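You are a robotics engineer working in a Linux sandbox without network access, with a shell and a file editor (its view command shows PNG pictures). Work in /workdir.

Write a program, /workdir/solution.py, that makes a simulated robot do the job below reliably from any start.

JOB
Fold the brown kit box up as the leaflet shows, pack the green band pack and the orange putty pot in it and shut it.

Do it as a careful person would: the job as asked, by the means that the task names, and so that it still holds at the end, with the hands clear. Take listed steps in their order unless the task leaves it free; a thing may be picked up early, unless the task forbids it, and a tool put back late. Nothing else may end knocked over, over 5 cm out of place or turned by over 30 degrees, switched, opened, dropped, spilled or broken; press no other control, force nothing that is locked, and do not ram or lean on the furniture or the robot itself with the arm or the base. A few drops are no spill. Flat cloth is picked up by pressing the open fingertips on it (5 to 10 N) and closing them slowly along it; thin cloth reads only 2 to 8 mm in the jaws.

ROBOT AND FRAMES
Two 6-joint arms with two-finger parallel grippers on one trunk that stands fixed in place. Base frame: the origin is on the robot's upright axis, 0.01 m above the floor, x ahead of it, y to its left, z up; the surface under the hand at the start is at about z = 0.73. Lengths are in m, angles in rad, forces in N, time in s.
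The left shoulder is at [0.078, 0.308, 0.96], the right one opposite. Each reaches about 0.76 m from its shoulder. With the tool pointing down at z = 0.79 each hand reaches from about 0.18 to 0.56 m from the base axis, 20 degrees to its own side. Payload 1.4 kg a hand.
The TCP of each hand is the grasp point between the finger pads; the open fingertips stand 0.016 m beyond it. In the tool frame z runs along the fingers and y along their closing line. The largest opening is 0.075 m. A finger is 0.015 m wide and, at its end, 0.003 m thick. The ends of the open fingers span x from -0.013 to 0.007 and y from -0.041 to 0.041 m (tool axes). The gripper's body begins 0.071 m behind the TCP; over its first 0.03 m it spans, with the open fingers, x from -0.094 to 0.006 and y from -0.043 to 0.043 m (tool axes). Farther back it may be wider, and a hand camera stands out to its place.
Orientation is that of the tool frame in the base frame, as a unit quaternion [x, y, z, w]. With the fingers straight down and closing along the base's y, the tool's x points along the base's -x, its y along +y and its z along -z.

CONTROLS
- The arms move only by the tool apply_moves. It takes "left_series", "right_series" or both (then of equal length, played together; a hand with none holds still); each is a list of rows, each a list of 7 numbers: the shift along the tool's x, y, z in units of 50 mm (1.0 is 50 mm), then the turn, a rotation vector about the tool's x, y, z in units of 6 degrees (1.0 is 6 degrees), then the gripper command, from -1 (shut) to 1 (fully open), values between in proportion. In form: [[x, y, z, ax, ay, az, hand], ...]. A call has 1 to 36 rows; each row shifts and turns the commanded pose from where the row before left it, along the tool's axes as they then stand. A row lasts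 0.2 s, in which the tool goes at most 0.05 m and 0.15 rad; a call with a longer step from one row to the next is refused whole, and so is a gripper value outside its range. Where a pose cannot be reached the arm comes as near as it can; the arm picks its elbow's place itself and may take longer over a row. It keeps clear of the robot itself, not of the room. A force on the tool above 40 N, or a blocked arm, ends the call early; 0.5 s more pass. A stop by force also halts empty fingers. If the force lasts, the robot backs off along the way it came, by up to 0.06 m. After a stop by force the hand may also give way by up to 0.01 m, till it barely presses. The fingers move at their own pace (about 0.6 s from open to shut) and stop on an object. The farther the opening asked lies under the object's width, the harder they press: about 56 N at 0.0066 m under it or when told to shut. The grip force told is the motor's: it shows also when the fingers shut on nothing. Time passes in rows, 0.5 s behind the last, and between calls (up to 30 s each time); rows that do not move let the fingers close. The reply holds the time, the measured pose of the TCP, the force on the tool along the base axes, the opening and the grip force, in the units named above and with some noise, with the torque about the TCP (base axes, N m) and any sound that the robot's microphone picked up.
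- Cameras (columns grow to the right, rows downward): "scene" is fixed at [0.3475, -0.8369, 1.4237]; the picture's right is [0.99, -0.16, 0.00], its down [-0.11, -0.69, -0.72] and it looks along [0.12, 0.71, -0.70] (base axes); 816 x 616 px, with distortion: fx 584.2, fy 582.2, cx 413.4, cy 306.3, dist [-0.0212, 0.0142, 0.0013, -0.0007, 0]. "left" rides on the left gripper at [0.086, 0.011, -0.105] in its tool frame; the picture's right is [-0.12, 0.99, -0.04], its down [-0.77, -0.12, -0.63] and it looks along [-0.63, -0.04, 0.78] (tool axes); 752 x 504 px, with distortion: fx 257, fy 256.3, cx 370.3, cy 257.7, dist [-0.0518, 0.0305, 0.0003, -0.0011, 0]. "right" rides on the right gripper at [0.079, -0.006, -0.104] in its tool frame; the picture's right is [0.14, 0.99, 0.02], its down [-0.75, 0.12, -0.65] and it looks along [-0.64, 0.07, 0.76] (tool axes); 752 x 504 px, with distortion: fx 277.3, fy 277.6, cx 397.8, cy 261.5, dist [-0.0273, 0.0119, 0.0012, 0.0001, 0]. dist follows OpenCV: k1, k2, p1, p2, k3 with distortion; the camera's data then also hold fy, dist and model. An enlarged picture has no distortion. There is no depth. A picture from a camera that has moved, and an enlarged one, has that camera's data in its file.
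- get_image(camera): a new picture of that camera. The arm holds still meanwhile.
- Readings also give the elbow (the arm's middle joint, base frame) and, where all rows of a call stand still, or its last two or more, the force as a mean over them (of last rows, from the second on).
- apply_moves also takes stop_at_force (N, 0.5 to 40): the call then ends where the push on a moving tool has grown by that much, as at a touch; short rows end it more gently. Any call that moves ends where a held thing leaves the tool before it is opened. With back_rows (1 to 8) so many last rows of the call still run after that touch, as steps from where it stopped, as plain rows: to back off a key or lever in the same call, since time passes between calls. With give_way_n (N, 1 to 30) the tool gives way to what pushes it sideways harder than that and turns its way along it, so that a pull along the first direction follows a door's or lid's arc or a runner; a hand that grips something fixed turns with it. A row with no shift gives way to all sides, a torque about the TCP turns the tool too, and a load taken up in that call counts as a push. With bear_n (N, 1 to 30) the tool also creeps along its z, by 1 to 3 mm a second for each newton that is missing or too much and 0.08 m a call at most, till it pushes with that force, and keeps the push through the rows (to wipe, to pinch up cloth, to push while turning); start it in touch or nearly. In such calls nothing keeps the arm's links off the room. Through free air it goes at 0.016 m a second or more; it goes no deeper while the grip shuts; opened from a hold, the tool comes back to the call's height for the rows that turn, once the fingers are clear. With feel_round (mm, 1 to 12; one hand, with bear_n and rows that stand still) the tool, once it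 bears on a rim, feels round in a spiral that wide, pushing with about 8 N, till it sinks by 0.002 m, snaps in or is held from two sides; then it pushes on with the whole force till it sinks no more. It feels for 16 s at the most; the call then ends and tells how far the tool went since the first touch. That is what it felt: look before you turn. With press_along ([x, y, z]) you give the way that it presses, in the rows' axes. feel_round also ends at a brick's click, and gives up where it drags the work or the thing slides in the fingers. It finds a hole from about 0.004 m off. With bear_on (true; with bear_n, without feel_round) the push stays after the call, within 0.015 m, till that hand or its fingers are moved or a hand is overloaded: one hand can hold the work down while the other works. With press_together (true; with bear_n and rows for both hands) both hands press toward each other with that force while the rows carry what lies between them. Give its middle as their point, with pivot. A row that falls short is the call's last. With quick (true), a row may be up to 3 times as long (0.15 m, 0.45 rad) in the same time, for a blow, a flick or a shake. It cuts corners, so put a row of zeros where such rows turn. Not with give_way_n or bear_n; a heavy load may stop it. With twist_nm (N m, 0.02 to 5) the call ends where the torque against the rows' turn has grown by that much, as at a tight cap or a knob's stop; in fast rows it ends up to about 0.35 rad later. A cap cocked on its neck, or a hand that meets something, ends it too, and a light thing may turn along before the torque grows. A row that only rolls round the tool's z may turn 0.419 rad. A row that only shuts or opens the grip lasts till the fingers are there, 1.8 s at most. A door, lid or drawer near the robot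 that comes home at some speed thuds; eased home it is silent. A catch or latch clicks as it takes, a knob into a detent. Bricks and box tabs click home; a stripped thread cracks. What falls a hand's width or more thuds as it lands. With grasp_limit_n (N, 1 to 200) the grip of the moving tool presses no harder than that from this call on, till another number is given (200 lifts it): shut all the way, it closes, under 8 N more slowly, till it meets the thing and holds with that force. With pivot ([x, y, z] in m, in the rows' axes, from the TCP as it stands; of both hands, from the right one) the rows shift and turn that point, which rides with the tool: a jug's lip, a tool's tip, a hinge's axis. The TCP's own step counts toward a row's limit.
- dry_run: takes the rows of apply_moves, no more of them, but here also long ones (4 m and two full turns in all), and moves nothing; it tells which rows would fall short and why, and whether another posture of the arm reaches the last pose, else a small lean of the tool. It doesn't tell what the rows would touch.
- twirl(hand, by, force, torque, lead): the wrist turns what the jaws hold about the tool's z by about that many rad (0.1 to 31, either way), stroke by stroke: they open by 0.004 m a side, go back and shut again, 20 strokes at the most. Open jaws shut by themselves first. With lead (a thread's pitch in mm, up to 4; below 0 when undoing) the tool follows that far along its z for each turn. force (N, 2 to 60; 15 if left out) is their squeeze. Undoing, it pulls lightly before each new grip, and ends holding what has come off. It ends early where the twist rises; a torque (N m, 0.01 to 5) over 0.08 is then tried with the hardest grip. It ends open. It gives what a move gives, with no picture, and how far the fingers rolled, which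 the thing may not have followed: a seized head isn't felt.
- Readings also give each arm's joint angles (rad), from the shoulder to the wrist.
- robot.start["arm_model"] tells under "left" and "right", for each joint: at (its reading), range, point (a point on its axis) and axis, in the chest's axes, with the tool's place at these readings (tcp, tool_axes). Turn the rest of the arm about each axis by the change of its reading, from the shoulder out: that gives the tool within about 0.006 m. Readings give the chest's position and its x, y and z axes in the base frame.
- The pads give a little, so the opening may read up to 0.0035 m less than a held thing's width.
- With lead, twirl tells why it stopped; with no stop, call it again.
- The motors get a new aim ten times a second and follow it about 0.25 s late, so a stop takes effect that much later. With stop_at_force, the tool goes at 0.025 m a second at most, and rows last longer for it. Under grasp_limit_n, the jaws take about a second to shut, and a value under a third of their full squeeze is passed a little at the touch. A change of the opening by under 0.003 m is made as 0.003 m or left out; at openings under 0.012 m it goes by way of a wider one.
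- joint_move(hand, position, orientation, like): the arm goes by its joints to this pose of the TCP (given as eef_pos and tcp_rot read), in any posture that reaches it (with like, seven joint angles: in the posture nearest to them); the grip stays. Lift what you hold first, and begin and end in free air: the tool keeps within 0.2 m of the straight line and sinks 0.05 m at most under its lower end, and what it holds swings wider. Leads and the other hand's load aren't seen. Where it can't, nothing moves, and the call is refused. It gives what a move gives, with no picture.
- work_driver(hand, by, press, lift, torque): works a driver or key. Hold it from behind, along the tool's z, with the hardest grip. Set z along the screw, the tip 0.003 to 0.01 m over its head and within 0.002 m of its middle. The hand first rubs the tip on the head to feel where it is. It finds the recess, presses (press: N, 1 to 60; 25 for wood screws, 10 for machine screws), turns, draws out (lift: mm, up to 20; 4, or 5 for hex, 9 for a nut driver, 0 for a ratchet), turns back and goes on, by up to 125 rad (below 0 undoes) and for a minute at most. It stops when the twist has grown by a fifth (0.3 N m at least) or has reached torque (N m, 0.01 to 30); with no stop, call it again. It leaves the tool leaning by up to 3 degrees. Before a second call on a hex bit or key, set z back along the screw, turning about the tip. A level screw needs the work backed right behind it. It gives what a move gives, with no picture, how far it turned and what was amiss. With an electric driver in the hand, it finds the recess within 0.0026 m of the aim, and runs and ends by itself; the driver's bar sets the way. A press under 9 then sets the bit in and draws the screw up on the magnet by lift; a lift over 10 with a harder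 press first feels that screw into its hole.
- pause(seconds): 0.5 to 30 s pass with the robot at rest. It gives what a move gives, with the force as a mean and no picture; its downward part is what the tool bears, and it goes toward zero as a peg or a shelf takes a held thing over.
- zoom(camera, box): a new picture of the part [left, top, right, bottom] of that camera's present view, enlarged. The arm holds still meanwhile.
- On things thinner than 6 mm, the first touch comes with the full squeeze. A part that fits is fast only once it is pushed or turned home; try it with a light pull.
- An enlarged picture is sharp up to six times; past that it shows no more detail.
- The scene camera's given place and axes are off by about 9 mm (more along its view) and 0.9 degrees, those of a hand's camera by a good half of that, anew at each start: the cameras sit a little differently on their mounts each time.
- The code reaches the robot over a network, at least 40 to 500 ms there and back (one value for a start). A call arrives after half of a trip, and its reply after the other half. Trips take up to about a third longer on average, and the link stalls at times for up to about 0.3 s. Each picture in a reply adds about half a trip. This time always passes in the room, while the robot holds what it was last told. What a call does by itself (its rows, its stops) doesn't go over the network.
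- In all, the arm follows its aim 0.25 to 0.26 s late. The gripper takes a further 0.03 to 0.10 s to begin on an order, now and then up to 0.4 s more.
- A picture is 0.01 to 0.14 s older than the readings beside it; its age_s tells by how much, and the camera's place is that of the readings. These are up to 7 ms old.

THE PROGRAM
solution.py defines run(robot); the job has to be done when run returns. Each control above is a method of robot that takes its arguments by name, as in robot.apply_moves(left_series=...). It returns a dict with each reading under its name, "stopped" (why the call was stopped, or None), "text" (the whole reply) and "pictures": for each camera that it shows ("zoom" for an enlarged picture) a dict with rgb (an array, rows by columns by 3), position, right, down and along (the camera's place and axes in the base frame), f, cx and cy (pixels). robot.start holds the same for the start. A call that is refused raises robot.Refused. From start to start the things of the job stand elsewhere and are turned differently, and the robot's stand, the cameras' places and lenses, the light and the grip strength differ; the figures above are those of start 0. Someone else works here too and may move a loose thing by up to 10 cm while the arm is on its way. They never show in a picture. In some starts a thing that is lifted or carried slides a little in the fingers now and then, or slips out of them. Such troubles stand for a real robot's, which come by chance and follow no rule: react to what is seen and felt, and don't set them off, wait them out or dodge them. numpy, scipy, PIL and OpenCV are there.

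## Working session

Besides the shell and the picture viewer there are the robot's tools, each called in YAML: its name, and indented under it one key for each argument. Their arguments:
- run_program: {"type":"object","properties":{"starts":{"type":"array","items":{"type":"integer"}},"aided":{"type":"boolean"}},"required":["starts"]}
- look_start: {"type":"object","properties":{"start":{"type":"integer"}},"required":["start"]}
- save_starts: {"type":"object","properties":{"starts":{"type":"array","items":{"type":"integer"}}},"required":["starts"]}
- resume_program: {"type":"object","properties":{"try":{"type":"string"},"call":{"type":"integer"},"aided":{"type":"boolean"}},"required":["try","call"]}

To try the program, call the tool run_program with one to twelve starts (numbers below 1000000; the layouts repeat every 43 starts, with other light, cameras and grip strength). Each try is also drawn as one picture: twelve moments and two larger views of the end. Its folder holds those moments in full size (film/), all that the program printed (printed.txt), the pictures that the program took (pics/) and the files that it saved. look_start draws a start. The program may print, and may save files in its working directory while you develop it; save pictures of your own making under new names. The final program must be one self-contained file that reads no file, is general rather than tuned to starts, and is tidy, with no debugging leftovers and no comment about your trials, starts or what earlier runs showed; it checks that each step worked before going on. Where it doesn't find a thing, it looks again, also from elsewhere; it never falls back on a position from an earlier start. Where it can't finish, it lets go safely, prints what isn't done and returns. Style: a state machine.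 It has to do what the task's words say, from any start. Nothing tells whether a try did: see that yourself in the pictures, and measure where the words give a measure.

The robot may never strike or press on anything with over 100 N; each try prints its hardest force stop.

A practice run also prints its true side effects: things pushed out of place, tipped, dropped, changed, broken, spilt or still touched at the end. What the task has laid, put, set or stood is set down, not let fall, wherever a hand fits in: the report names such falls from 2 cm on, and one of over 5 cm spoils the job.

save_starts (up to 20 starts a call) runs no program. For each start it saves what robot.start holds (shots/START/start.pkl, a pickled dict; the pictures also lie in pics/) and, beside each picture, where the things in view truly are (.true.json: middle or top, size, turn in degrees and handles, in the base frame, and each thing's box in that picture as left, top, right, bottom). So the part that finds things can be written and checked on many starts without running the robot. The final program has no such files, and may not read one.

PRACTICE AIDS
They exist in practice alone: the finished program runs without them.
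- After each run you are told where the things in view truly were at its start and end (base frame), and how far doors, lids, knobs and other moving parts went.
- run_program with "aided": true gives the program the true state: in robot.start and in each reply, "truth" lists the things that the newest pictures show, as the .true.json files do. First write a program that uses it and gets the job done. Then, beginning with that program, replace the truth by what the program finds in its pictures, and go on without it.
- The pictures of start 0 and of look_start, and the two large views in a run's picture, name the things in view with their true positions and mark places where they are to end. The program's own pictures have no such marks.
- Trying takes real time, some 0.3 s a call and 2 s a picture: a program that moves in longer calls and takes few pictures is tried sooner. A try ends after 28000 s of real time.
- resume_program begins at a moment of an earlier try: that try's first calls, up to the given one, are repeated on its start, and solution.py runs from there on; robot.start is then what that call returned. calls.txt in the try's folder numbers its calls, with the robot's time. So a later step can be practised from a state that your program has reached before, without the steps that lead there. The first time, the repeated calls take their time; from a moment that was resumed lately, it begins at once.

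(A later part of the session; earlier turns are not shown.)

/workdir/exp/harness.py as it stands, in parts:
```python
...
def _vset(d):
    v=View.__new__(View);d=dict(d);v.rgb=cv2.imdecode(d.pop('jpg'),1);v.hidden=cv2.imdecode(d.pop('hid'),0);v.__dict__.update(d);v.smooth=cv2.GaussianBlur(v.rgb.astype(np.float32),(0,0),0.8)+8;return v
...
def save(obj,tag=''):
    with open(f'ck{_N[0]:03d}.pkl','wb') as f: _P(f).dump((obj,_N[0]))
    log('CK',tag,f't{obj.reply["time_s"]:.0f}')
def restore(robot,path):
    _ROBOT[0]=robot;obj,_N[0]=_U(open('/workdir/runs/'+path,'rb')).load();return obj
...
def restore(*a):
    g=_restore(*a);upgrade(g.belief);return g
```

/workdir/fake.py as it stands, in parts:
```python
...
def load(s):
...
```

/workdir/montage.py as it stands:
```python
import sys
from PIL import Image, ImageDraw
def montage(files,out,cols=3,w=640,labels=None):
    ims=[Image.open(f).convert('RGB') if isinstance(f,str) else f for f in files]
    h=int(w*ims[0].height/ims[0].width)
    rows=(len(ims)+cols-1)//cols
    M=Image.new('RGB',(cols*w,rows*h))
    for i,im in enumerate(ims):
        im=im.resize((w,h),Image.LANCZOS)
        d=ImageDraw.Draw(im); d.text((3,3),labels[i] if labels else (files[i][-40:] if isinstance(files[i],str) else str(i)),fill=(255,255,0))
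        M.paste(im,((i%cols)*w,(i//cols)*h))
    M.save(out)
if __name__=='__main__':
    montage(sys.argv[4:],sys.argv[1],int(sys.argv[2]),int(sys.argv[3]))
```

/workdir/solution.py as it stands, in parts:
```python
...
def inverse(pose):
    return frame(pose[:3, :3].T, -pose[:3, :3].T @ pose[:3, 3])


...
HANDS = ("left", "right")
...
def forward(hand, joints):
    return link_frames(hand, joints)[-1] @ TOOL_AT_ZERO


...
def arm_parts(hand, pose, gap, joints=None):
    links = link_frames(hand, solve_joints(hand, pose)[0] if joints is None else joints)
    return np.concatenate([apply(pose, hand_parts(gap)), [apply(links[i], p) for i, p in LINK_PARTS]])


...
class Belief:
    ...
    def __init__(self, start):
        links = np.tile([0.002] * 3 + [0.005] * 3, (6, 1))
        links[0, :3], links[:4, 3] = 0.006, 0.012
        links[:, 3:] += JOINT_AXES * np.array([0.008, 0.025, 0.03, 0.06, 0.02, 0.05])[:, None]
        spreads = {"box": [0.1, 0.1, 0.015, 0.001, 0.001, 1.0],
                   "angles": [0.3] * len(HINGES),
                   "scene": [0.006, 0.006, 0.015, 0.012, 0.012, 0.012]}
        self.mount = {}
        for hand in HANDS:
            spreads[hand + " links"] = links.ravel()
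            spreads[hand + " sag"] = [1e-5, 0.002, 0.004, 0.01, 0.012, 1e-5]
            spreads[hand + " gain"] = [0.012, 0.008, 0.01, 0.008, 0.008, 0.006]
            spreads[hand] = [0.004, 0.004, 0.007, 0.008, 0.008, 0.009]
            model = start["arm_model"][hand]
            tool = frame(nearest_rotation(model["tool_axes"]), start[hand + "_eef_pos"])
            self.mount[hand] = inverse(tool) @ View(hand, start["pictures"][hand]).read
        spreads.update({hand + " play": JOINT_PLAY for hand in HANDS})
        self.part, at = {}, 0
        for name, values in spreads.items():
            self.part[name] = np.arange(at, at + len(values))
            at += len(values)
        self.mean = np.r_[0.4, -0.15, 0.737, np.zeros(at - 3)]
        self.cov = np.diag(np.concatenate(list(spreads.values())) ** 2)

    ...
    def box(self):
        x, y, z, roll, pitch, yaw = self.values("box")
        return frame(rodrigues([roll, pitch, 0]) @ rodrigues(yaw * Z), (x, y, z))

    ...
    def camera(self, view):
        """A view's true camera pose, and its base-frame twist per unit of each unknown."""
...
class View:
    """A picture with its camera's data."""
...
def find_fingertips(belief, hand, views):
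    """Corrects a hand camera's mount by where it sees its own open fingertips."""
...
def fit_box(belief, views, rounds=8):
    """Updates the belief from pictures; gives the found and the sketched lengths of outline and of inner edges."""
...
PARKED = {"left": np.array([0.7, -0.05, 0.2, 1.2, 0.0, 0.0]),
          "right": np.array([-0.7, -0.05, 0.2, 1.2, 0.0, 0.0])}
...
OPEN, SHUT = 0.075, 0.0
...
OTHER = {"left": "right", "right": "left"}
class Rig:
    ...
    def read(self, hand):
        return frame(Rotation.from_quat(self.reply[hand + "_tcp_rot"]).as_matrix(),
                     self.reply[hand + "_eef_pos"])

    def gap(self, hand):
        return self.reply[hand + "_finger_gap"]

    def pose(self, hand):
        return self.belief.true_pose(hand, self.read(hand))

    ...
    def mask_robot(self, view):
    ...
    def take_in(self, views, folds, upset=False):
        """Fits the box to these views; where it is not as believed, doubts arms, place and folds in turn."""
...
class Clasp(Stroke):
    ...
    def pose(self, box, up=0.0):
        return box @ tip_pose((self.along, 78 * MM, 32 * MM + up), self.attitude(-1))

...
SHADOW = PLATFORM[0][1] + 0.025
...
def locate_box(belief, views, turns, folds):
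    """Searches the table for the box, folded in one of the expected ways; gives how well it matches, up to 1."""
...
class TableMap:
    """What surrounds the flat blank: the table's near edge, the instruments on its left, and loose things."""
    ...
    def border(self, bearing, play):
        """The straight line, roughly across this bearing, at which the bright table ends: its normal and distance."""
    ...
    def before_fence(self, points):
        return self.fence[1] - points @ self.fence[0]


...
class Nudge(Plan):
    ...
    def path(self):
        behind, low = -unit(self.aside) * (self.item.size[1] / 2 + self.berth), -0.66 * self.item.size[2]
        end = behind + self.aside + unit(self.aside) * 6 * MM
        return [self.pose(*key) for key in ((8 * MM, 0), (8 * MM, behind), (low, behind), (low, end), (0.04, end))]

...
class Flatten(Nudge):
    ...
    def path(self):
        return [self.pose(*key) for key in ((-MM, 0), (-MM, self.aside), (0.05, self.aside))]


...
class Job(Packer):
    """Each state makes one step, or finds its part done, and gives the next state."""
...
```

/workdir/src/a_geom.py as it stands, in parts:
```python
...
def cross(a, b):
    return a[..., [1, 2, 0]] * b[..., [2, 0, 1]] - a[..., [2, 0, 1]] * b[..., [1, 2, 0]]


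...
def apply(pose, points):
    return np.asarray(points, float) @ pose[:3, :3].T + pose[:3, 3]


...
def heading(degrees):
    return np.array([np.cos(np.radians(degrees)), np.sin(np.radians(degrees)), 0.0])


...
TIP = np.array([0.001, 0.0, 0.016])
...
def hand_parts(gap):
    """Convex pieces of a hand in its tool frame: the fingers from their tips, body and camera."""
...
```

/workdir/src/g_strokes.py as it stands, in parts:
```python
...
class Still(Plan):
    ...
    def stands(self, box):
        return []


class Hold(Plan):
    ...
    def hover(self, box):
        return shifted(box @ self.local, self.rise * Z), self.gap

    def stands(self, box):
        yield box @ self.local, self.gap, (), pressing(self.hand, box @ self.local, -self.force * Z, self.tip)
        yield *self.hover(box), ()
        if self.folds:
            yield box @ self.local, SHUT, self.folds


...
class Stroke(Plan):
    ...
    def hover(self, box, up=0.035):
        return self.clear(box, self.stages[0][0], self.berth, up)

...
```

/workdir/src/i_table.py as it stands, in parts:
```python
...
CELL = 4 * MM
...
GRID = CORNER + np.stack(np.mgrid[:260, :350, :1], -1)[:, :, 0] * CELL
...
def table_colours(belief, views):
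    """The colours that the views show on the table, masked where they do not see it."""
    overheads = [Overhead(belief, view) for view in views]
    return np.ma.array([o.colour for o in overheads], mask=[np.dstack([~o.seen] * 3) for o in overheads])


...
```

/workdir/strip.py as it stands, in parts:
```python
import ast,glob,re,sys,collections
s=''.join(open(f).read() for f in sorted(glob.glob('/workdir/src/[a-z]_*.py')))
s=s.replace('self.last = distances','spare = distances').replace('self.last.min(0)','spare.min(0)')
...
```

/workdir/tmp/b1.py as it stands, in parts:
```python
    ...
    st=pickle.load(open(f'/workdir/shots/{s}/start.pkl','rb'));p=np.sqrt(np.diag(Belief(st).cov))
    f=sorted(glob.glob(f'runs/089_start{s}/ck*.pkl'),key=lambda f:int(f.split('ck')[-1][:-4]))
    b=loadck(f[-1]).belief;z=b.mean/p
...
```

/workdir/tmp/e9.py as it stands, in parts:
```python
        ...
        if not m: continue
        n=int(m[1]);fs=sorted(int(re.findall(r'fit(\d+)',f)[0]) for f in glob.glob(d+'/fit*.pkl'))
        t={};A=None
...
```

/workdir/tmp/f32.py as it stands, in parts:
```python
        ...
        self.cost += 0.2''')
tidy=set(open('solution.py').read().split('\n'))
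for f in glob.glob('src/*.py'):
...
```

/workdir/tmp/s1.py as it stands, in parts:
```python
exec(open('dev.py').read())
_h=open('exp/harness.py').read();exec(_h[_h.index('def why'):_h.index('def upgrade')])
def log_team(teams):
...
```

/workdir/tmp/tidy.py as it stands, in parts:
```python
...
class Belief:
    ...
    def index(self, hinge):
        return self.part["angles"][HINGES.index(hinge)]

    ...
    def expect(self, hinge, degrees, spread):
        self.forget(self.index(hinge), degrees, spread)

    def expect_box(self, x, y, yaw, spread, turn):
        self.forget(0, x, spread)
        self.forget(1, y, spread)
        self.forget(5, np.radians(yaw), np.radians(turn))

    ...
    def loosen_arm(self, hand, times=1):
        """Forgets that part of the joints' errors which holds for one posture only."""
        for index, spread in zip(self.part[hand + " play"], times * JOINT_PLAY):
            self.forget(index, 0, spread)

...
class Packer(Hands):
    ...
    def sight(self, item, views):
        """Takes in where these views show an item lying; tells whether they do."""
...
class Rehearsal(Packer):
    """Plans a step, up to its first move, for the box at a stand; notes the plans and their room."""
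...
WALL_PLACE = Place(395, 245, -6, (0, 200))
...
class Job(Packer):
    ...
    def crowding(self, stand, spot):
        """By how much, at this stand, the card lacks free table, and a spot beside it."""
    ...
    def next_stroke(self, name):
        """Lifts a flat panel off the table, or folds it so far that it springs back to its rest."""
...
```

```bash
cd /workdir && cat > tmp/d72.py <<'E'
import json,pickle,glob,os
from PIL import Image
exec(open('solution.py').read())
np.set_printoptions(precision=1,suppress=True,linewidth=200)
S=pickle.load(open('shots/72/start.pkl','rb'))
T={}
for c in ('scene','left','right'):
    j=json.load(open(f'shots/72/pics/000_{c}.true.json'))
    for t in (j if isinstance(j,list) else j.get('things',j)):
        T[t['name']]=t
for n in T:
    if any(w in n for w in('suction','stimul','board')): print(T[n])
P=sorted(glob.glob('runs/105_start72/pics/*.png'),key=lambda s:int(os.path.basename(s).split('_')[0]))
def pic(p):
    d=json.load(open(p[:-4]+'.json'));d['rgb']=np.array(Image.open(p).convert('RGB'));return d
class R: start=S
g=Job(R);b=g.belief;g.reply=dict(S)
def put(h,pose,gap=OPEN):
    g.reply[h+'_eef_pos']=pose[:3,3];g.reply[h+'_tcp_rot']=Rotation.from_matrix(pose[:3,:3]).as_quat();g.reply[h+'_finger_gap']=gap
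def view(n,gap=OPEN):
    p,=[p for p in P if os.path.basename(p).startswith(n)];name=p[:-4].split('_')[-1]
    v=View(name,pic(p))
    if name in HANDS: put(name,v.read@inverse(b.mount[name]),gap)
    g.mask_robot(v);return v
print(locate_box(b,[view(n) for n in('001','002','003')],np.arange(0,360,4),{}))
views=[]
for h,ns in(('right',('007','009','012')),('left',('018','020','023'))):
    put(OTHER[h],forward(OTHER[h],PARKED[OTHER[h]]))
    vs=[view(n) for n in ns];find_fingertips(b,h,vs)
    for v in vs: g.take_in([v],{})
    views+=vs
put('left',forward('left',PARKED['left']));views.append(view('027'));fit_box(b,views[-1:])
m=TableMap(b,views);print('box',b.box[:3,3]*1000,b.yaw,'fence',m.fence)
v=view('563',0.05);pose=g.pose('left');print(pose*1000)
for i,p in enumerate(arm_parts('left',pose,0.05)): print(i,p.min(0)*1000,p.max(0)*1000,m.before_fence(p).min()*1000)
pickle.dump((b.mean,pose),open('tmp/d72.pkl','wb'))
E
python3 tmp/d72.py; sed -n 225,335p runs/105_start72/calls.txt | awk '{printf "%s:%s:%s ", $1,$2,substr($4,1,3)}'
```

```text
0.89190507
box [ 331.5 -213.8  755.7] -15.047809280838653 fence (array([-0.,  1.,  0.]), np.float64(0.11071709875673752))
[[-164.9 -973.2 -160.4  477.7]
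 [-937.   205.4 -282.7   25.9]
 [ 308.   103.7 -945.7  847.6]
 [   0.     0.     0.  1000. ]]
0 [498.3   9.1 828.3] [515.2  48.6 855.7] 79.87414028510774
1 [446.3  19.9 833.8] [459.2  60.4 861.6] 66.12031511860027
2 [502.3  15.2 844.4] [532.1  76.9 878.4] 51.823531169591284
3 [440.9  27.  850.4] [466.9  90.7 885.3] 35.79733488861736
4 [506.1  20.  859.1] [547.2 122.2 898.2] 6.921272571319401
5 [439.4  33.8 866. ] [477.2 137.  905.7] -10.300908506742118
6 [509.5  24.9 865.5] [548.7 124.8 906.8] 4.429153112609052
7 [439.4  39.7 872.9] [478.6 139.6 914.2] -12.793027965452467
8 [442.8  27.9 873.6] [551.1 148.1 937.7] -21.09848872690559
9 [469.8  63.9 908. ] [ 545.4  150.3 1027.7] -21.350150612412662
10 [474.9  67.8 908.5] [ 540.3  146.5 1027.2] -18.246849390612553
11 [470.8 -19.9 946.1] [512.9  82.7 992.7] 45.14085202252733
12 [456.4 -50.8 963.2] [ 506.1   -2.4 1007.5] 129.27643232331516
13 [ 63.2 156.8 941.4] [ 342.7  325.6 1151.6] -211.49898617453633
14 [ 224.9  128.4 1044.7] [ 392.8  266.7 1200.2] -146.78038988925073
15 [ 317.6   70.4 1027. ] [ 561.8  217.  1169.9] -94.30394121435562
16 [472.2  60.7 983.1] [ 576.1  157.2 1094.4] -29.014853273961887
17 [527.6  51.3 957.4] [ 608.3  130.6 1020. ] -0.5624790972559024
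225:477.4:app 226:478.4:app 227:479.5:app 228:480.6:app 229:481.6:app 230:482.6:app 231:487.3:pau 232:489.3:app 233:490.8:app 234:490.9:get 235:491.1:get 236:498.2:app 237:505.9:app 238:509.4:app 239:509.5:get 240:511.4:app 241:512.2:app 242:513.2:app 243:514.0:app 244:514.9:app 245:515.9:app 246:523.8:app 247:523.9:get 248:525.0:app 249:525.8:app 250:529.0:app 251:531.4:app 252:534.5:app 253:542.4:app 254:543.2:joi 255:547.3:app 256:548.2:joi 257:556.1:app 258:557.1:app 259:557.2:get 260:565.1:app 261:566.2:app 262:572.5:app 263:572.6:get 264:600.2:app 265:605.6:app 266:605.7:get 267:607.6:app 268:608.4:app 269:609.4:app 270:610.2:app 271:611.1:app 272:612.1:app 273:620.2:app 274:620.3:get 275:621.5:app 276:621.6:get 277:622.6:app 278:623.5:app 279:626.8:app 280:629.3:app 281:632.3:app 282:640.2:app 283:641.0:joi 284:645.7:app 285:646.5:joi 286:654.5:app 287:655.9:app 288:656.0:get 289:663.9:app 290:665.2:app 291:671.5:app 292:671.6:get 293:689.3:app 294:692.8:app 295:692.9:get 296:694.8:app 297:695.6:app 298:696.6:app 299:697.5:app 300:698.3:app 301:699.3:app 302:706.7:app 303:706.9:get 304:708.1:app 305:708.2:get 306:709.6:app 307:710.5:app 308:713.5:app 309:716.3:app 310:719.3:app 311:725.4:app 312:726.2:joi 313:729.9:app 314:730.7:joi 315:738.7:app 316:739.8:app 317:739.9:get 318:747.9:app 319:748.9:app 320:755.4:app 321:755.5:get 322:773.4:app 323:773.5:get 324:775.4:app 325:776.2:app 326:777.2:app 327:778.0:app 328:779.3:app 329:787.1:app 330:787.2:get 331:788.4:app 332:788.6:get 333:789.6:app 334:790.4:app 335:793.6:app 
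```

```bash
cd /workdir && rm -f tmp/m.png && python3 - <<'E'
from PIL import Image
from montage import montage
a=Image.open('runs/105_start72/pics/592_scene.png').crop((200,40,520,280))
import glob
fs=sorted(glob.glob('runs/105_start72/film/*'))
print(fs, Image.open(fs[0]).size)
W,H=Image.open(fs[0]).size
c=[Image.open(f).crop((int(W*.2),int(H*.33),int(W*.6),int(H*.73))) for f in (fs[7],fs[9],fs[11])]
montage([a]+c,'tmp/m.png',2,800)
E
```

```text
['runs/105_start72/film/00_0s.png', 'runs/105_start72/film/01_46s.png', 'runs/105_start72/film/02_90s.png', 'runs/105_start72/film/03_161s.png', 'runs/105_start72/film/04_246s.png', 'runs/105_start72/film/05_388s.png', 'runs/105_start72/film/06_534s.png', 'runs/105_start72/film/07_788s.png', 'runs/105_start72/film/08_924s.png', 'runs/105_start72/film/09_1052s.png', 'runs/105_start72/film/10_1202s.png', 'runs/105_start72/film/11_1416s.png'] (640, 400)
```

View /workdir/tmp/m.png

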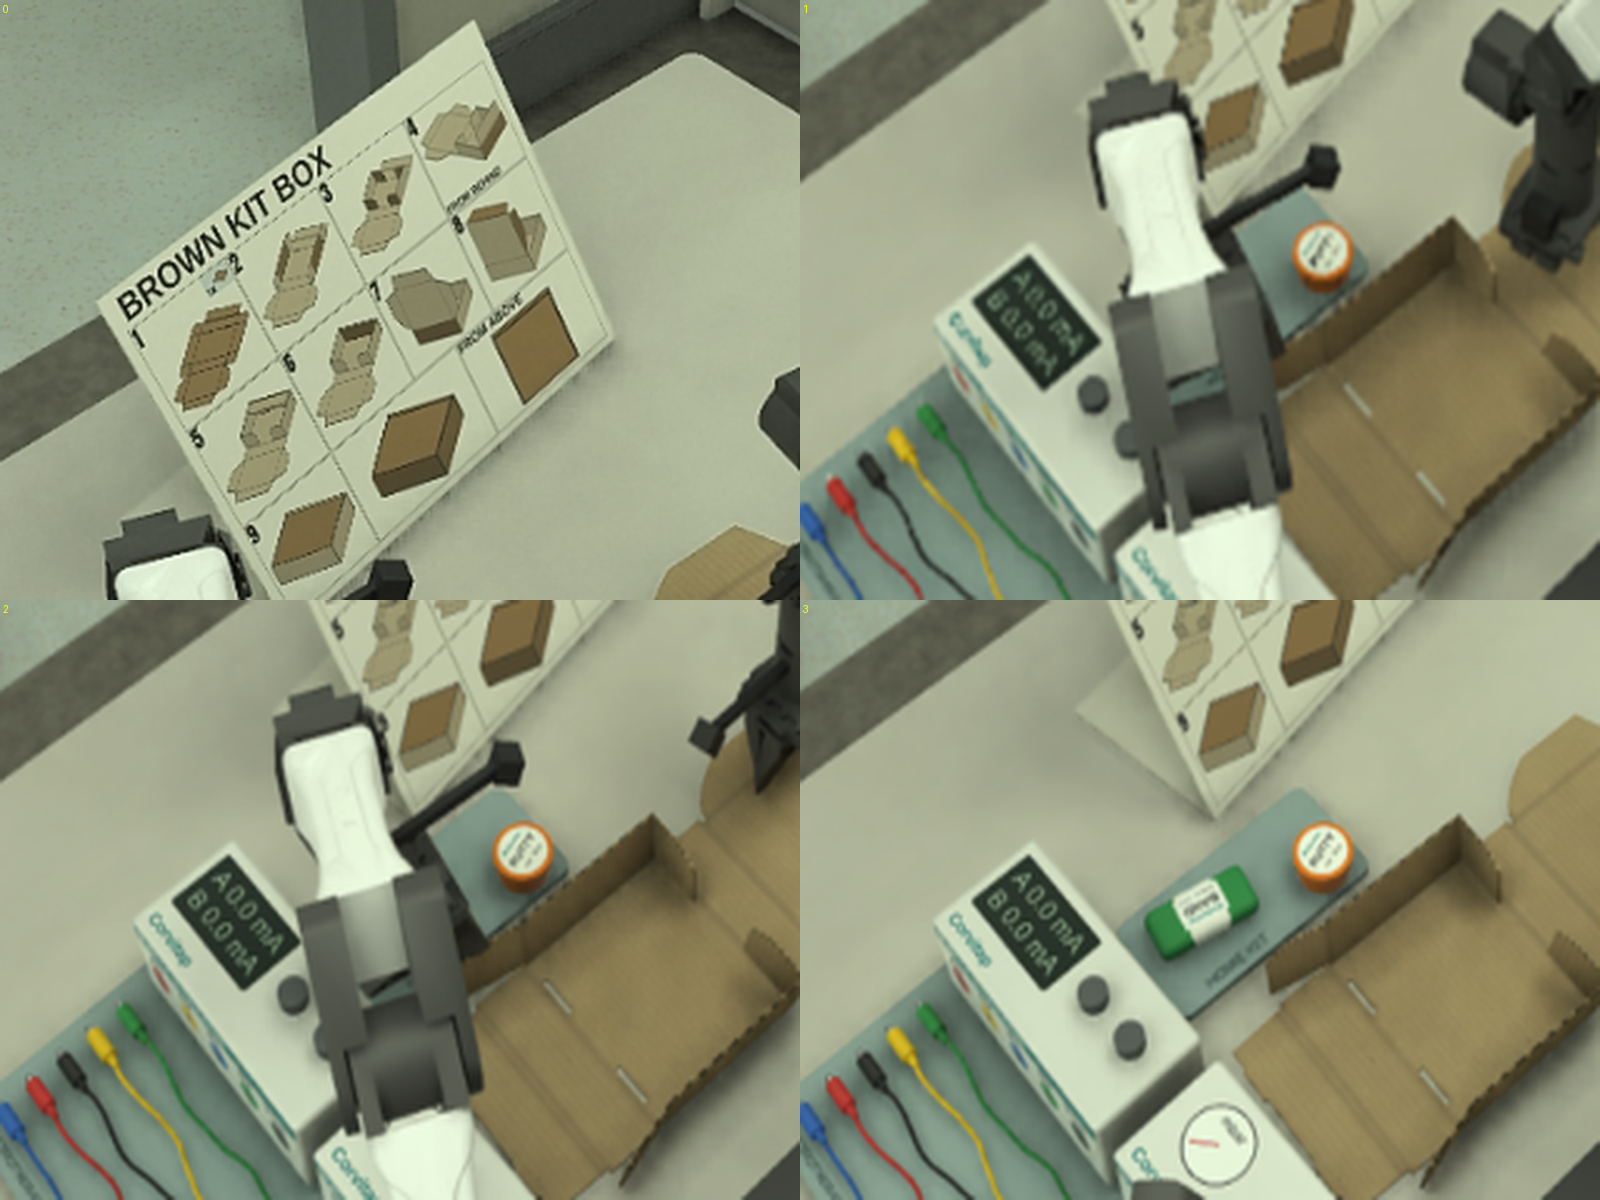

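```bash
cd /workdir && python3 - <<'E'
import json,glob,re,numpy as np
np.set_printoptions(precision=1,suppress=True,linewidth=200)
done=set()
for f in glob.glob('shots/*/pics/*.true.json'):
    j=json.load(open(f))
    for t in (j if isinstance(j,list) else j.get('things',j)):
        if any(w in t['name'] for w in('suction','stimul','board')) and t['name'] not in done: done.add(t['name']);print(f,t)
D=[]
for f in sorted(glob.glob('runs/09[6-9]_*/log.txt')):
    L=open(f).read().split('\n');d=[];k=None;e=[];st=''
    for l in L:
        m=re.search(r' fit .* d \[(.*?)\]',l)
        if m:
            d.append([float(x) for x in m[1].split()])
            if st=='ears': e.append(d[-1])
        m=re.search(r' CK (\w+)',l)
        if m:
            st=m[1]
            if k is None: k=len(d)
    if e: D.append(np.median(e,0)-d[k-1])
D=np.array(D);print(np.sort(D[:,1]),D.std(0))
E
cat >> tmp/d72.py <<'E'
g.map=m;g.obstacles=dict(m.pieces)
for it in g.items: g.sight(it,views)
b.expect_box(0.369,-0.106,-2,0.008,3)
for n,a in (('near',77),('far',87),('near back ear',95),('far back ear',94)): b.expect(n,a,3)
for ns in (('486',),('490',),('493',),('502',),('517',),('521',),('525',),('533',),('548',),('553',),('556',),('563',)):
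    h='left' if any(ns[0]+'_left' in p for p in P) else 'right'
    put(OTHER[h],forward(OTHER[h],PARKED[OTHER[h]]));b.loosen_arm(h)
    try: g.take_in([view(n,0.05 if n in('502','533','563') else OPEN) for n in ns],{})
    except Trouble as t: print(t)
    if ns[0] in('502','533','563'): print(ns,b.box[:3,3]*1000,b.yaw,m.before_fence(apply(g.pose('left'),hand_parts(0.05)[8])).min()*1000,apply(inverse(b.box)@g.pose('left'),TIP)*1000)
put('left',forward('left',PARKED['left']));g.command={h:g.read(h) for h in HANDS}
step=g.next_stroke('far front ear')
for k,st in enumerate(g.stands(WALL_PLACE)):
    r=Rehearsal(g,st,step);s=r.plans[0][0];pose,gap=s.hover(r.belief.box,0)
    print(st*[1000,1000,1],m.before_fence(st*[1,1,0])*1000,r.room*1000,s.hand,m.before_fence(apply(pose,hand_parts(0.05)[8])).min()*1000,apply(inverse(r.belief.box)@pose,TIP)*1000,g.crowding(st,WALL_PLACE.spot)*1000)
    if k>3: break
E
sed -i '/^for i,p in enumerate(arm_parts/d' tmp/d72.py; time python3 tmp/d72.py | tail -9
```

```text
shots/3/pics/000_scene.true.json {'name': 'suction unit', 'centre': [0.417, 0.237, 0.803], 'size': [0.24, 0.11, 0.097], 'yaw': -178.0, 'tilt': 0, 'foot_top_z': [0.755, 0.852], 'box': [252, 142, 360, 219]}
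shots/19/pics/000_scene.true.json {'name': 'muscle stimulator', 'centre': [0.548, 0.298, 0.801], 'size': [0.24, 0.11, 0.097], 'yaw': -175.0, 'tilt': 0, 'foot_top_z': [0.753, 0.85], 'box': [168, 379, 323, 485]}
[-6.  -5.  -5.  -3.5 -3.5 -3.  -3.  -3.  -2.  -2.  -1.  -1.  -1.  -1.  -1.  -1.  -1.  -1.  -1.  -1.   0.   0.   0.   0.   0.   1.   1.   1.5  1.5  2.   2.   2.   3.   3.   3.   3.   4.   4.5  6. ] [3.9 2.7 3.9]
0.89190507
box [ 331.5 -213.8  755.7] -15.047809280838653 fence (array([-0.,  1.,  0.]), np.float64(0.11071709875673752))
[[-164.9 -973.2 -160.4  477.7]
 [-937.   205.4 -282.7   25.9]
 [ 308.   103.7 -945.7  847.6]
 [   0.     0.     0.  1000. ]]Traceback (most recent call last):
  File "/workdir/tmp/d72.py", line 43, in <module>
    try: g.take_in([view(n,0.05 if n in('502','533','563') else OPEN) for n in ns],{})
         ~~~~~~~~~^^^^^^^^^^^^^^^^^^^^^^^^^^^^^^^^^^^^^^^^^^^^^^^^^^^^^^^^^^^^^^^^^^^^
  File "<string>", line 1238, in take_in
  File "<string>", line 1213, in overview
  File "<string>", line 1036, in call
AttributeError: type object 'R' has no attribute 'get_image'

real	0m4.060s
user	0m5.827s
sys	0m0.132s
```

```bash
cd /workdir && sed -i "s/^g.map=m;/g.overview=lambda: view('592')\ng.map=m;/" tmp/d72.py && cat >> tmp/d72.py <<'E'
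print(m.fence[0]*1000)
E
time python3 tmp/d72.py | tail -11; grep -ho "suction[^}]*" shots/72/pics/*.true.json | head -2; grep -o '"name": "green plug"[^}]*' shots/72/pics/*.true.json shots/3/pics/*.true.json| head; python3 - <<'E'
import json,glob
for s in (3,72):
  for f in glob.glob(f'/workdir/shots/{s}/pics/*.true.json'):
    for t in json.load(open(f)):
        if t['name'] in('green plug','suction unit','green lead'): print(s,t['name'],t['centre'],t.get('yaw'))
E
```

```text
 [ 308.   103.7 -945.7  847.6]
 [   0.     0.     0.  1000. ]]
('502',) [ 369.7 -106.8  755.3] -2.2491500995741585 -17.54812160274477 [101.5 128.5  76.8]
('533',) [ 373.3 -106.   755.8] -1.4801227921569475 -21.76677861792048 [101.3 134.8  76.4]
('563',) [ 372.3 -106.6  753.6] -1.522161104073307 -21.09366801658663 [100.3 129.7  75.3]
[ 372.3 -106.6   -1.5] 230.19716965991228 7.97417014837265 left 0.8245996520320487 [ 95.7 127.1  21.2] [0. 0. 0. 0. 0.]
[ 383.5 -121.    -3. ] 245.0487856381645 7.742643356323242 left 5.303326038836875 [ 90.2 118.2  23.1] [0.6 0.  0.  0.  0. ]
[ 369.4 -121.4  -10.1] 244.976624561991 -0.06717443466186523 left 20.10770663661876 [ 92.5 112.   23.3] [1.5 0.  0.  0.  0. ]
[ 395.  -120.6    4. ] 245.0 7.106245289258789 left -1.0681741776164266 [ 95.7 125.2  21.6] [0. 0. 0. 0. 0.]
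[ 392.5 -120.7    0.5] 245.0781909009645 7.837951183319092 left 2.1881991806681906 [ 94.4 122.   21.8] [1.2 0.  0.  0.  0. ]
[-34.9 999.4   0. ]
shots/3/pics/000_left.true.json:"name": "green plug", "centre": [0.315, 0.321, 0.762], "size": [0.014, 0.014, 0.048], "yaw": 92.0, "tilt": 90, "foot_top_z": [0.755, 0.769], "box": [593, 154, 613, 177]
shots/3/pics/000_right.true.json:"name": "green plug", "centre": [0.315, 0.321, 0.762], "size": [0.014, 0.014, 0.048], "yaw": 92.0, "tilt": 90, "foot_top_z": [0.755, 0.769], "box": [736, 165, 753, 176]
shots/3/pics/000_scene.true.json:"name": "green plug", "centre": [0.315, 0.321, 0.762], "size": [0.014, 0.014, 0.048], "yaw": 92.0, "tilt": 90, "foot_top_z": [0.755, 0.769]
real	0m22.696s
user	0m31.352s
sys	0m0.118s
Traceback (most recent call last):
  File "<stdin>", line 5, in <module>
TypeError: string indices must be integers, not 'str'
```

```bash
cd /workdir && sed -n 1,62p src/i_table.py && sed -n '1,/^m=TableMap/p' tmp/d72.py | sed "s/^S=pickle.*/import sys;RUN=sys.argv[1];S=pickle.load(open('shots\/72\/start.pkl','rb'))/" > tmp/e72.py && cat >> tmp/e72.py <<'E'
near = m.known & (np.abs((GRID - m.centre) @ heading(180)) < 0.33)
C=[]
for a in 90+np.arange(-14,14.1,.5):
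    way=heading(a)
    bins = np.clip(((GRID - m.centre)[near] @ way / CELL).astype(int), 0, 120)
    share = np.bincount(bins, m.dark[near], 121) / (np.bincount(bins, minlength=121) + 4)
    rise = np.correlate(share, [-0.1] * 6 + [-0.2] * 2 + [0.5] * 2) - 0.002 * np.arange(112)
    step = rise[15:].argmax() + 15
    C.append((round(rise[step],3),a,round(1000*((step + 8) * CELL + m.centre @ way))))
print([tuple(map(float,c)) for c in sorted(C)[::-1][:14]])
col=np.ma.median(table_colours(b,views),0).filled(-3)
im=np.hstack([np.clip(np.exp(col)*200,0,255),np.dstack([m.dark*255*m.known+~m.known*80]*3)]).astype(np.uint8)
Image.fromarray(im).resize((im.shape[1]*3,im.shape[0]*3),0).save('tmp/m.png')
E
rm -f tmp/m.png; python3 tmp/e72.py x
```

```text
# ----------------------------------------------------------------------------
# The table from above
# ----------------------------------------------------------------------------

CELL = 4 * MM
SHADOW = PLATFORM[0][1] + 0.025
CORNER = np.array([-0.1, -0.8, 0])
GRID = CORNER + np.stack(np.mgrid[:260, :350, :1], -1)[:, :, 0] * CELL


def painted(shapes, size=GRID.shape[:2], corner=CORNER):
    """A map with the convex hulls of these sets of points filled in."""
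    out = np.zeros(size, np.float32)
    for points in shapes:
        cells = np.round((points - corner)[:, 1::-1] / CELL * 16).astype(np.int32)
        cv2.fillConvexPoly(out, cv2.convexHull(cells), 1, shift=4)
    return out


def grown(area, distance):
    return cv2.distanceTransform((area == 0).astype(np.uint8), cv2.DIST_L2, 5) * CELL <= distance


class Overhead:
    """A view laid onto a level plane, with its colours as logarithms relative to the table's."""

    def __init__(self, belief, view, height=0.0):
        camera = belief.camera(view)[0]
        self.eye, self.level = camera[:3, 3], belief.box[2, 3] + height
        points = apply(inverse(camera), GRID + self.level * Z)
        pixels = view.pixels(points)
        self.seen = view.inside(pixels) & (sample(view.hidden, pixels) == 0)
        self.seen &= np.abs(points[..., :2]).max(-1) < 1.6 * points[..., 2]
        self.seen &= np.linalg.norm(points, axis=-1) < 3 * (self.eye[2] - self.level)
        colour = np.log(sample(view.smooth, pixels))
        self.colour = colour - self.table_colour(colour)
        self.warmth = self.colour[..., 0] - self.colour[..., 2]

    def table_colour(self, colour):
        """The usual colour of the brighter parts before the robot."""
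        middle = colour[self.seen & (np.linalg.norm(GRID - (0.5, -0.25, 0), axis=-1) < 0.3)]
        if not len(middle):
            return np.zeros(3)
        return np.median(middle[middle[:, 2] > np.percentile(middle[:, 2], 92) - 0.25], 0)

    def card(self):
        """From 1 where it shows card to -1 where it shows something else."""
        return (np.clip(np.minimum(self.warmth - 0.2, 0.8 - self.warmth) / 0.07, -1, 1) * self.seen).astype(np.float32)

    def cast(self, points):
        """Where points appear on the plane."""
        rays = points - self.eye
        return self.eye + rays * ((self.level - self.eye[2]) / np.minimum(rays[:, 2:], -0.03))


def locate_box(belief, views, turns, folds):
    """Searches the table for the box, folded in one of the expected ways; gives how well it matches, up to 1."""
    overheads = [Overhead(belief, view) for view in views]
    half, centre = 100, belief.box[:3, 3]
    cards = [np.pad(overhead.card(), half) for overhead in overheads]
0.89190507
box [ 331.5 -213.8  755.7] -15.047809280838653 fence (array([-0.,  1.,  0.]), np.float64(0.11071709875673752))
[(0.318, 92.0, 111.0), (0.313, 91.5, 114.0), (0.302, 89.5, 129.0), (0.3, 93.5, 98.0), (0.298, 94.0, 96.0), (0.298, 87.0, 148.0), (0.297, 93.0, 101.0), (0.292, 92.5, 108.0), (0.291, 91.0, 120.0), (0.289, 95.0, 86.0), (0.289, 90.0, 126.0), (0.289, 86.5, 151.0), (0.283, 96.0, 81.0), (0.281, 95.5, 83.0)]
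```

View /workdir/tmp/m.png

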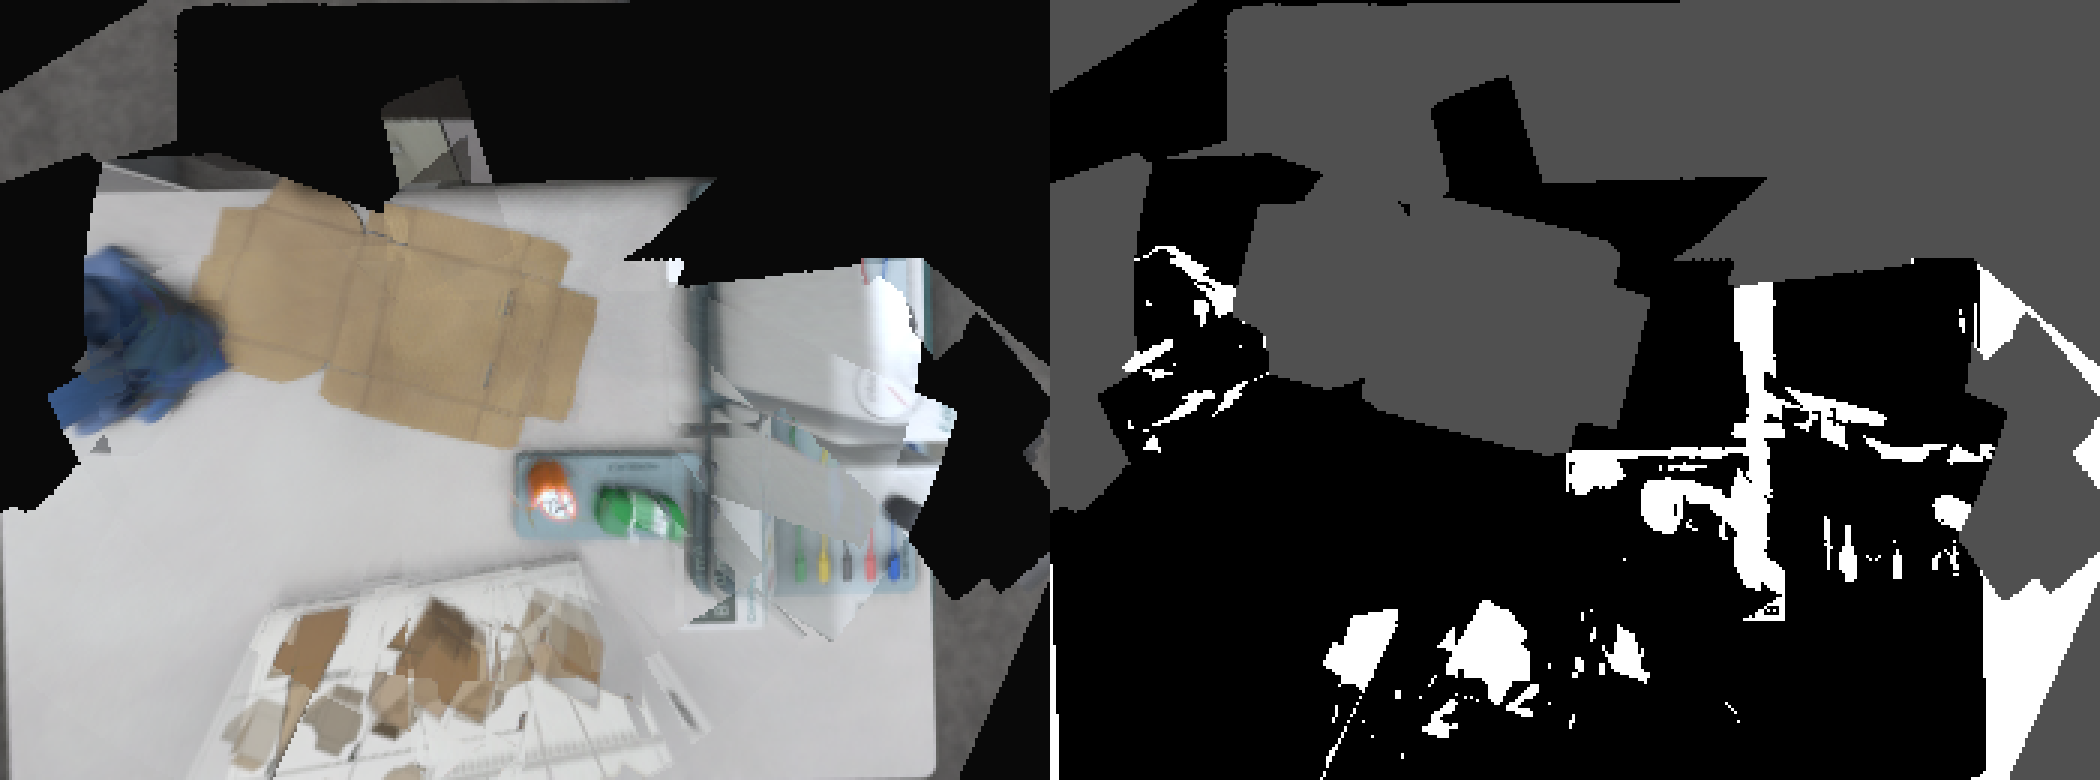

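```bash
cd /workdir && sed -n '/^def table_colours/,/^def /p' src/i_table.py | head -20; cat > tmp/fen.py <<'E'
import glob,pickle,sys,os,re
os.makedirs('tmp/cwd',exist_ok=True)
code=''.join(open(f).read() for f in sorted(glob.glob('src/[a-z]_*.py')))+open('exp/harness.py').read()
os.chdir('tmp/cwd');exec(code);os.chdir('/workdir')
OUT=[]
for d in sorted(glob.glob('runs/09[4-9]_*')):
    try:
        ck=sorted(glob.glob(d+'/ck*.pkl'))[0];n=int(ck[-7:-4])
        g=restore(None,ck[5:]);T={};views=[];off=None
        for f in sorted(glob.glob(d+'/fit*.pkl'))[:30]:
            F=pickle.load(open(f,'rb'))
            if int(f[-7:-4])<=n: last=F
            for k,t in F['truth'].items(): T.setdefault(k,t)
        off=g.belief.box[:3,3]-T['B']['centre']
        u=T.get('suction unit') or T['muscle stimulator']
        c=np.array(u['centre'])+off;a=heading(u['yaw']+180);nrm=np.cross(Z,a)
        e=[g.map.before_fence((c-0.055*nrm+a*(x-c[0]))*[1,1,0])*1000 for x in (0.28,0.5)]
        print(d[5:].replace('_start',':'),int(d.split('start')[1])%43,np.round(e),round(g.map.before_fence(g.belief.box[:3,3])*1000),end=' | ')
    except Exception as x: print(d,repr(x))
E
python3 tmp/fen.py
```

```text
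def table_colours(belief, views):
    """The colours that the views show on the table, masked where they do not see it."""
    overheads = [Overhead(belief, view) for view in views]
    return np.ma.array([o.colour for o in overheads], mask=[np.dstack([~o.seen] * 3) for o in overheads])


def cloth_on_flap(belief, views):
094:106 20 [-16. -14.] 248 | 094:49 6 [-19. -13.] 248 | 094:50 7 [-15. -13.] 304 | 094:52 9 [-12. -18.] 304 | 094:55 12 [-19. -19.] 260 | 094:64 21 [-20. -17.] 304 | 094:65 22 [-11. -11.] 260 | 094:66 23 [-15. -13.] 256 | 094:67 24 [-4. -6.] 260 | 094:69 26 [-22.  -6.] 268 | 094:70 27 [-13. -13.] 260 | 094:95 9 [ -8. -14.] 308 | 095:55 12 [-19. -19.] 260 | 095:87 1 [-7. -5.] 316 | 095:88 2 [ -9. -11.] 332 | 095:90 4 [-19. -13.] 272 | 095:91 5 [-18. -16.] 312 | 095:93 7 [-10. -12.] 308 | 095:94 8 [-11.  -9.] 260 | 095:96 10 [-18. -11.] 292 | 095:97 11 [-15. -12.] 232 | 095:98 12 [-15. -15.] 264 | 096:100 14 [-8. -8.] 252 | 096:102 16 [-8. -8.] 260 | 096:111 25 [-18. -18.] 264 | 096:114 28 [ -5. -10.] 268 | 096:115 29 [ -9. -11.] 324 | 096:138 9 [-0. -6.] 316 | 096:149 20 [-22. -18.] 244 | 096:86 0 [-19. -19.] 284 | 096:87 1 [-13.  -7.] 312 | 096:93 7 [-10. -12.] 308 | 096:97 11 [-16. -10.] 232 | 096:99 13 [-17. -15.] 288 | 097:131 2 [-13. -15.] 328 | 097:132 3 [-13.  -9.] 264 | 097:133 4 [ -1. -10.] 280 | 097:134 5 [-16. -18.] 312 | 097:137 8 [-6. -6.] 264 | 097:139 10 [-21. -16.] 288 | 097:144 15 [-14. -15.] 236 | 097:146 17 [-17. -11.] 264 | 097:147 18 [-22. -22.] 232 | 097:148 19 [-17. -15.] 260 | 097:86 0 [-19. -19.] 284 | 097:93 7 [-10. -12.] 308 | 098:115 29 [-2. -2.] 332 | 098:131 2 [-14. -14.] 328 | 098:146 17 [-12.  -8.] 268 | 098:149 20 [-22. -18.] 244 | 098:150 21 [-14. -14.] 308 | 098:152 23 [-15. -13.] 256 | 098:153 24 [-12. -14.] 252 | 098:52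 9 [-15. -17.] 304 | 099:131 2 [-15. -13.] 328 | 099:150 21 [-15. -13.] 308 | 099:154 25 [-14. -12.] 268 | 099:87 1 [-9. -3.] 316 | 099:88 2 [ -9. -11.] 332 | 099:91 5 [-18. -16.] 312 | 099:97 11 [-16. -10.] 232 | 
```

```bash
cd /workdir && cat > tmp/fen2.py <<'E'
import glob,pickle,sys,os,re
code=''.join(open(f).read() for f in sorted(glob.glob('src/[a-z]_*.py')))+open('exp/harness.py').read()
os.chdir('tmp/cwd');exec(code);os.chdir('/workdir')
OUT=[]
for d in sorted(glob.glob('runs/09[4-9]_*')):
        ck=sorted(glob.glob(d+'/ck*.pkl'))[0];n=int(ck[-7:-4])
        g=restore(None,ck[5:]);T={};views=[]
        for f in sorted(glob.glob(d+'/fit*.pkl'))[:30]:
            F=pickle.load(open(f,'rb'))
            if int(f[-7:-4])<=n: views+=[_vset(v) for v in F['views']]
            for k,t in F['truth'].items(): T.setdefault(k,t)
        off=g.belief.box[:3,3]-T['B']['centre']
        u=T.get('suction unit') or T['muscle stimulator']
        c=np.array(u['centre'])+off;a=heading(u['yaw']+180);nrm=np.cross(Z,a)
        pts=np.array([(c-0.055*nrm+a*(x-c[0]))*[1,1,0] for x in (0.28,0.5)])
        col=table_colours(g.belief,views[-6:])
        OUT.append(dict(d=d[5:],pts=pts,col=col.filled(np.nan).astype(np.float16),known=g.map.known,centre=g.map.centre,fence=g.map.fence,eyes=[g.belief.camera(v)[0][:3,3] for v in views[-6:]]))
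pickle.dump(OUT,open('tmp/fen.pkl','wb'))
E
python3 tmp/fen2.py; sed -n '1,/^m=TableMap/p' tmp/d72.py > tmp/g72.py; cat >> tmp/g72.py <<'E'
OUT=pickle.load(open('tmp/fen.pkl','rb'))
OUT.append(dict(d='72',pts=np.array([[.28,.1165+.003,0],[.5,.1223+.003,0]]),col=table_colours(b,views[:6]).filled(np.nan).astype(np.float16),known=m.known,centre=m.centre,fence=m.fence,eyes=[b.camera(v)[0][:3,3] for v in views[:6]]))
pickle.dump(OUT,open('tmp/fen.pkl','wb'));print(np.array(OUT[-1]['eyes'])*1000)
E
python3 tmp/g72.py; cat > tmp/fen3.py <<'E'
import pickle,warnings;warnings.simplefilter('ignore')
exec(open('solution.py').read())
np.set_printoptions(precision=0,suppress=True,linewidth=400)
OUT=pickle.load(open('tmp/fen.pkl','rb'))
def dk(c,t=-0.4): return (c.mean(-1)<t)&(c[...,0]-c[...,2]>-0.4)&(GRID[...,0]>SHADOW)
def vote(c,s,t=-0.4): return dk(c,t).sum(0)>s*(~np.isnan(c[...,0])).sum(0)
V={'old':None,'any':lambda c:vote(c,0),'v.3':lambda c:vote(c,.3),'v.45':lambda c:vote(c,.45),'any.5':lambda c:vote(c,0,-.5),'any.6':lambda c:vote(c,0,-.6),'v.3/.5':lambda c:vote(c,.3,-.5)}
for k,f in V.items():
    E=[]
    for o in OUT:
        m=TableMap.__new__(TableMap);m.known=o['known'];m.centre=o['centre'];m.fence=o['fence']
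        if f: m.dark=f(o['col'].astype(np.float32));m.fence=m.border(90,14)
        E.append(m.before_fence(o['pts'])*1000)
    E=np.array(E);print(k,'72:',E[-1],[np.percentile(E[:,i],[0,3,10,50,90,97,100]) for i in(0,1)],E.std(0)*10)
E
time python3 tmp/fen3.py
```

```text
0.89190507
box [ 331.5 -213.8  755.7] -15.047809280838653 fence (array([-0.,  1.,  0.]), np.float64(0.11071709875673752))
[[ 283.2 -322.6 1022. ]
 [ 250.8 -253.5 1022.3]
 [ 286.8 -123.2  939.7]
 [ 204.6 -179.7  968.2]
 [ 292.3  -85.   969.6]
 [ 436.6  -71.6  916.1]]
old 72: [1. 3.] [array([-22., -22., -19., -15.,  -6.,  -1.,   1.]), array([-22., -19., -18., -13.,  -6.,  -3.,   3.])] [56. 47.]
any 72: [-15. -15.] [array([-241., -179.,  -32.,  -15.,   30.,   32.,   43.]), array([-243., -210.,  -47.,  -11.,   26.,   42.,   55.])] [509. 534.]
v.3 72: [-15. -15.] [array([-241., -179.,  -32.,  -15.,   30.,   32.,   43.]), array([-243., -210.,  -47.,  -11.,   26.,   42.,   55.])] [509. 534.]
v.45 72: [-15. -15.] [array([-241., -179.,  -32.,  -15.,   30.,   32.,   43.]), array([-243., -210.,  -47.,  -11.,   26.,   42.,   55.])] [509. 534.]
any.5 72: [-10. -12.] [array([-168.,  -46.,  -32.,  -11.,   29.,   32.,   43.]), array([-204.,  -49.,  -46.,  -10.,   19.,   41.,   55.])] [308. 333.]
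any.6 72: [ -5. -11.] [array([-168., -117.,  -32.,  -12.,   28.,   32.,   43.]), array([-204.,  -71.,  -47.,   -9.,   26.,   48.,   55.])] [358. 393.]
v.3/.5 72: [-10. -12.] [array([-168.,  -46.,  -32.,  -11.,   29.,   32.,   43.]), array([-204.,  -49.,  -46.,  -10.,   19.,   41.,   55.])] [308. 333.]
real	0m24.773s
user	0m24.886s
sys	0m0.056s
```

```bash
cd /workdir && python3 - <<'E'
s=open('tmp/fen2.py').read()
s=s.replace("            if int(f[-7:-4])<=n: views+=[_vset(v) for v in F['views']]\n","")
s=s.replace("        col=table_colours(g.belief,views[-6:])","""        import json
        from PIL import Image
        P=sorted(glob.glob(d+'/pics/*.png'),key=lambda s:int(os.path.basename(s).split('_')[0]))[6:13]
        if [p[-7:-4] for p in P]!=['ght']*3+['eft']*3+['ene']: print('skip',d);continue
        def put(h,pose):
            g.reply[h+'_eef_pos']=pose[:3,3];g.reply[h+'_tcp_rot']=Rotation.from_matrix(pose[:3,:3]).as_quat()
        for p in P:
            j=json.load(open(p[:-4]+'.json'));j['rgb']=np.array(Image.open(p).convert('RGB'));name=p[:-4].split('_')[-1];v=View(name,j)
            for h in HANDS: put(h,v.read@inverse(g.belief.mount[h]) if h==name else forward(h,PARKED[h]))
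            g.mask_robot(v);views.append(v)
        col=table_colours(g.belief,views)""").replace('views[-6:]','views')
open('tmp/fen2.py','w').write(s)
s=open('tmp/g72.py').read().replace('views[:6]','views');open('tmp/g72.py','w').write(s)
s=open('tmp/fen3.py').read()
a=s.index('V={');b=s.index('\n',a)
s=s[:a]+"V={'old':None,'med':lambda c:dk(np.nanmedian(c,0)),'medh':lambda c:dk(np.nanmedian(c[:6],0)),'any':lambda c:vote(c,0),'v.3':lambda c:vote(c,.3),'v.45':lambda c:vote(c,.45),'h.45':lambda c:vote(c[:6],.45),'any.5':lambda c:vote(c,0,-.5),'any.6':lambda c:vote(c,0,-.6),'v.3/.5':lambda c:vote(c,.3,-.5),'v.45/.5':lambda c:vote(c,.45,-.5),'med.33':lambda c:dk(np.nanmedian(c,0),-.33)}"+s[b:]
open('tmp/fen3.py','w').write(s)
E
python3 tmp/fen2.py; python3 tmp/g72.py | tail -1; python3 tmp/fen3.py
```

```text
 [-205.3  452.5 1981.9]]
old 72: [1. 3.] [array([-22., -22., -19., -15.,  -6.,  -1.,   1.]), array([-22., -19., -18., -13.,  -6.,  -3.,   3.])] [56. 47.]
med 72: [1. 3.] [array([-22., -22., -19., -15.,  -6.,  -1.,   1.]), array([-22., -19., -18., -13.,  -6.,  -3.,   3.])] [53. 46.]
medh 72: [-11. -11.] [array([-30., -28., -21., -15., -10.,  -9.,  -7.]), array([-22., -22., -18., -13.,  -9.,  -7.,  -5.])] [46. 39.]
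any 72: [-15. -15.] [array([-29., -27., -24., -17., -13., -11., -10.]), array([-26., -23., -23., -17., -14., -11.,  -8.])] [44. 37.]
v.3 72: [-14. -16.] [array([-29., -27., -23., -17., -13., -12., -11.]), array([-26., -23., -23., -16., -11., -10.,  -6.])] [42. 40.]
v.45 72: [1. 3.] [array([-27., -25., -22., -15.,  -9.,   1.,   2.]), array([-26., -23., -19., -13.,  -7.,  -5.,   3.])] [58. 50.]
h.45 72: [-15. -15.] [array([-32., -28., -23., -16., -13., -10.,  -7.]), array([-23., -22., -21., -15., -10.,  -6.,  -5.])] [49. 43.]
any.5 72: [ -9. -15.] [array([-26., -23., -19., -14.,  -9.,  -6.,  -4.]), array([-22., -20., -19., -14., -10.,  -9.,  -2.])] [46. 35.]
any.6 72: [ -5. -11.] [array([-23., -19., -17., -11.,  -6.,  -2.,  -1.]), array([-18., -16., -15., -11.,  -6.,  -3.,   0.])] [45. 37.]
v.3/.5 72: [-10. -12.] [array([-26., -24., -20., -14.,  -8.,  -7.,  -4.]), array([-19., -19., -18., -12.,  -9.,  -7.,  -2.])] [47. 35.]
v.45/.5 72: [5. 5.] [array([-26., -21., -17., -11.,  -6.,   5.,   6.]), array([-19., -18., -15.,  -9.,  -3.,  -1.,   5.])] [58. 46.]
med.33 72: [-3. -1.] [array([-26., -25., -23., -17.,  -8.,  -4.,  -1.]), array([-26., -23., -21., -16.,  -8.,  -6.,  -1.])] [59. 51.]
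```

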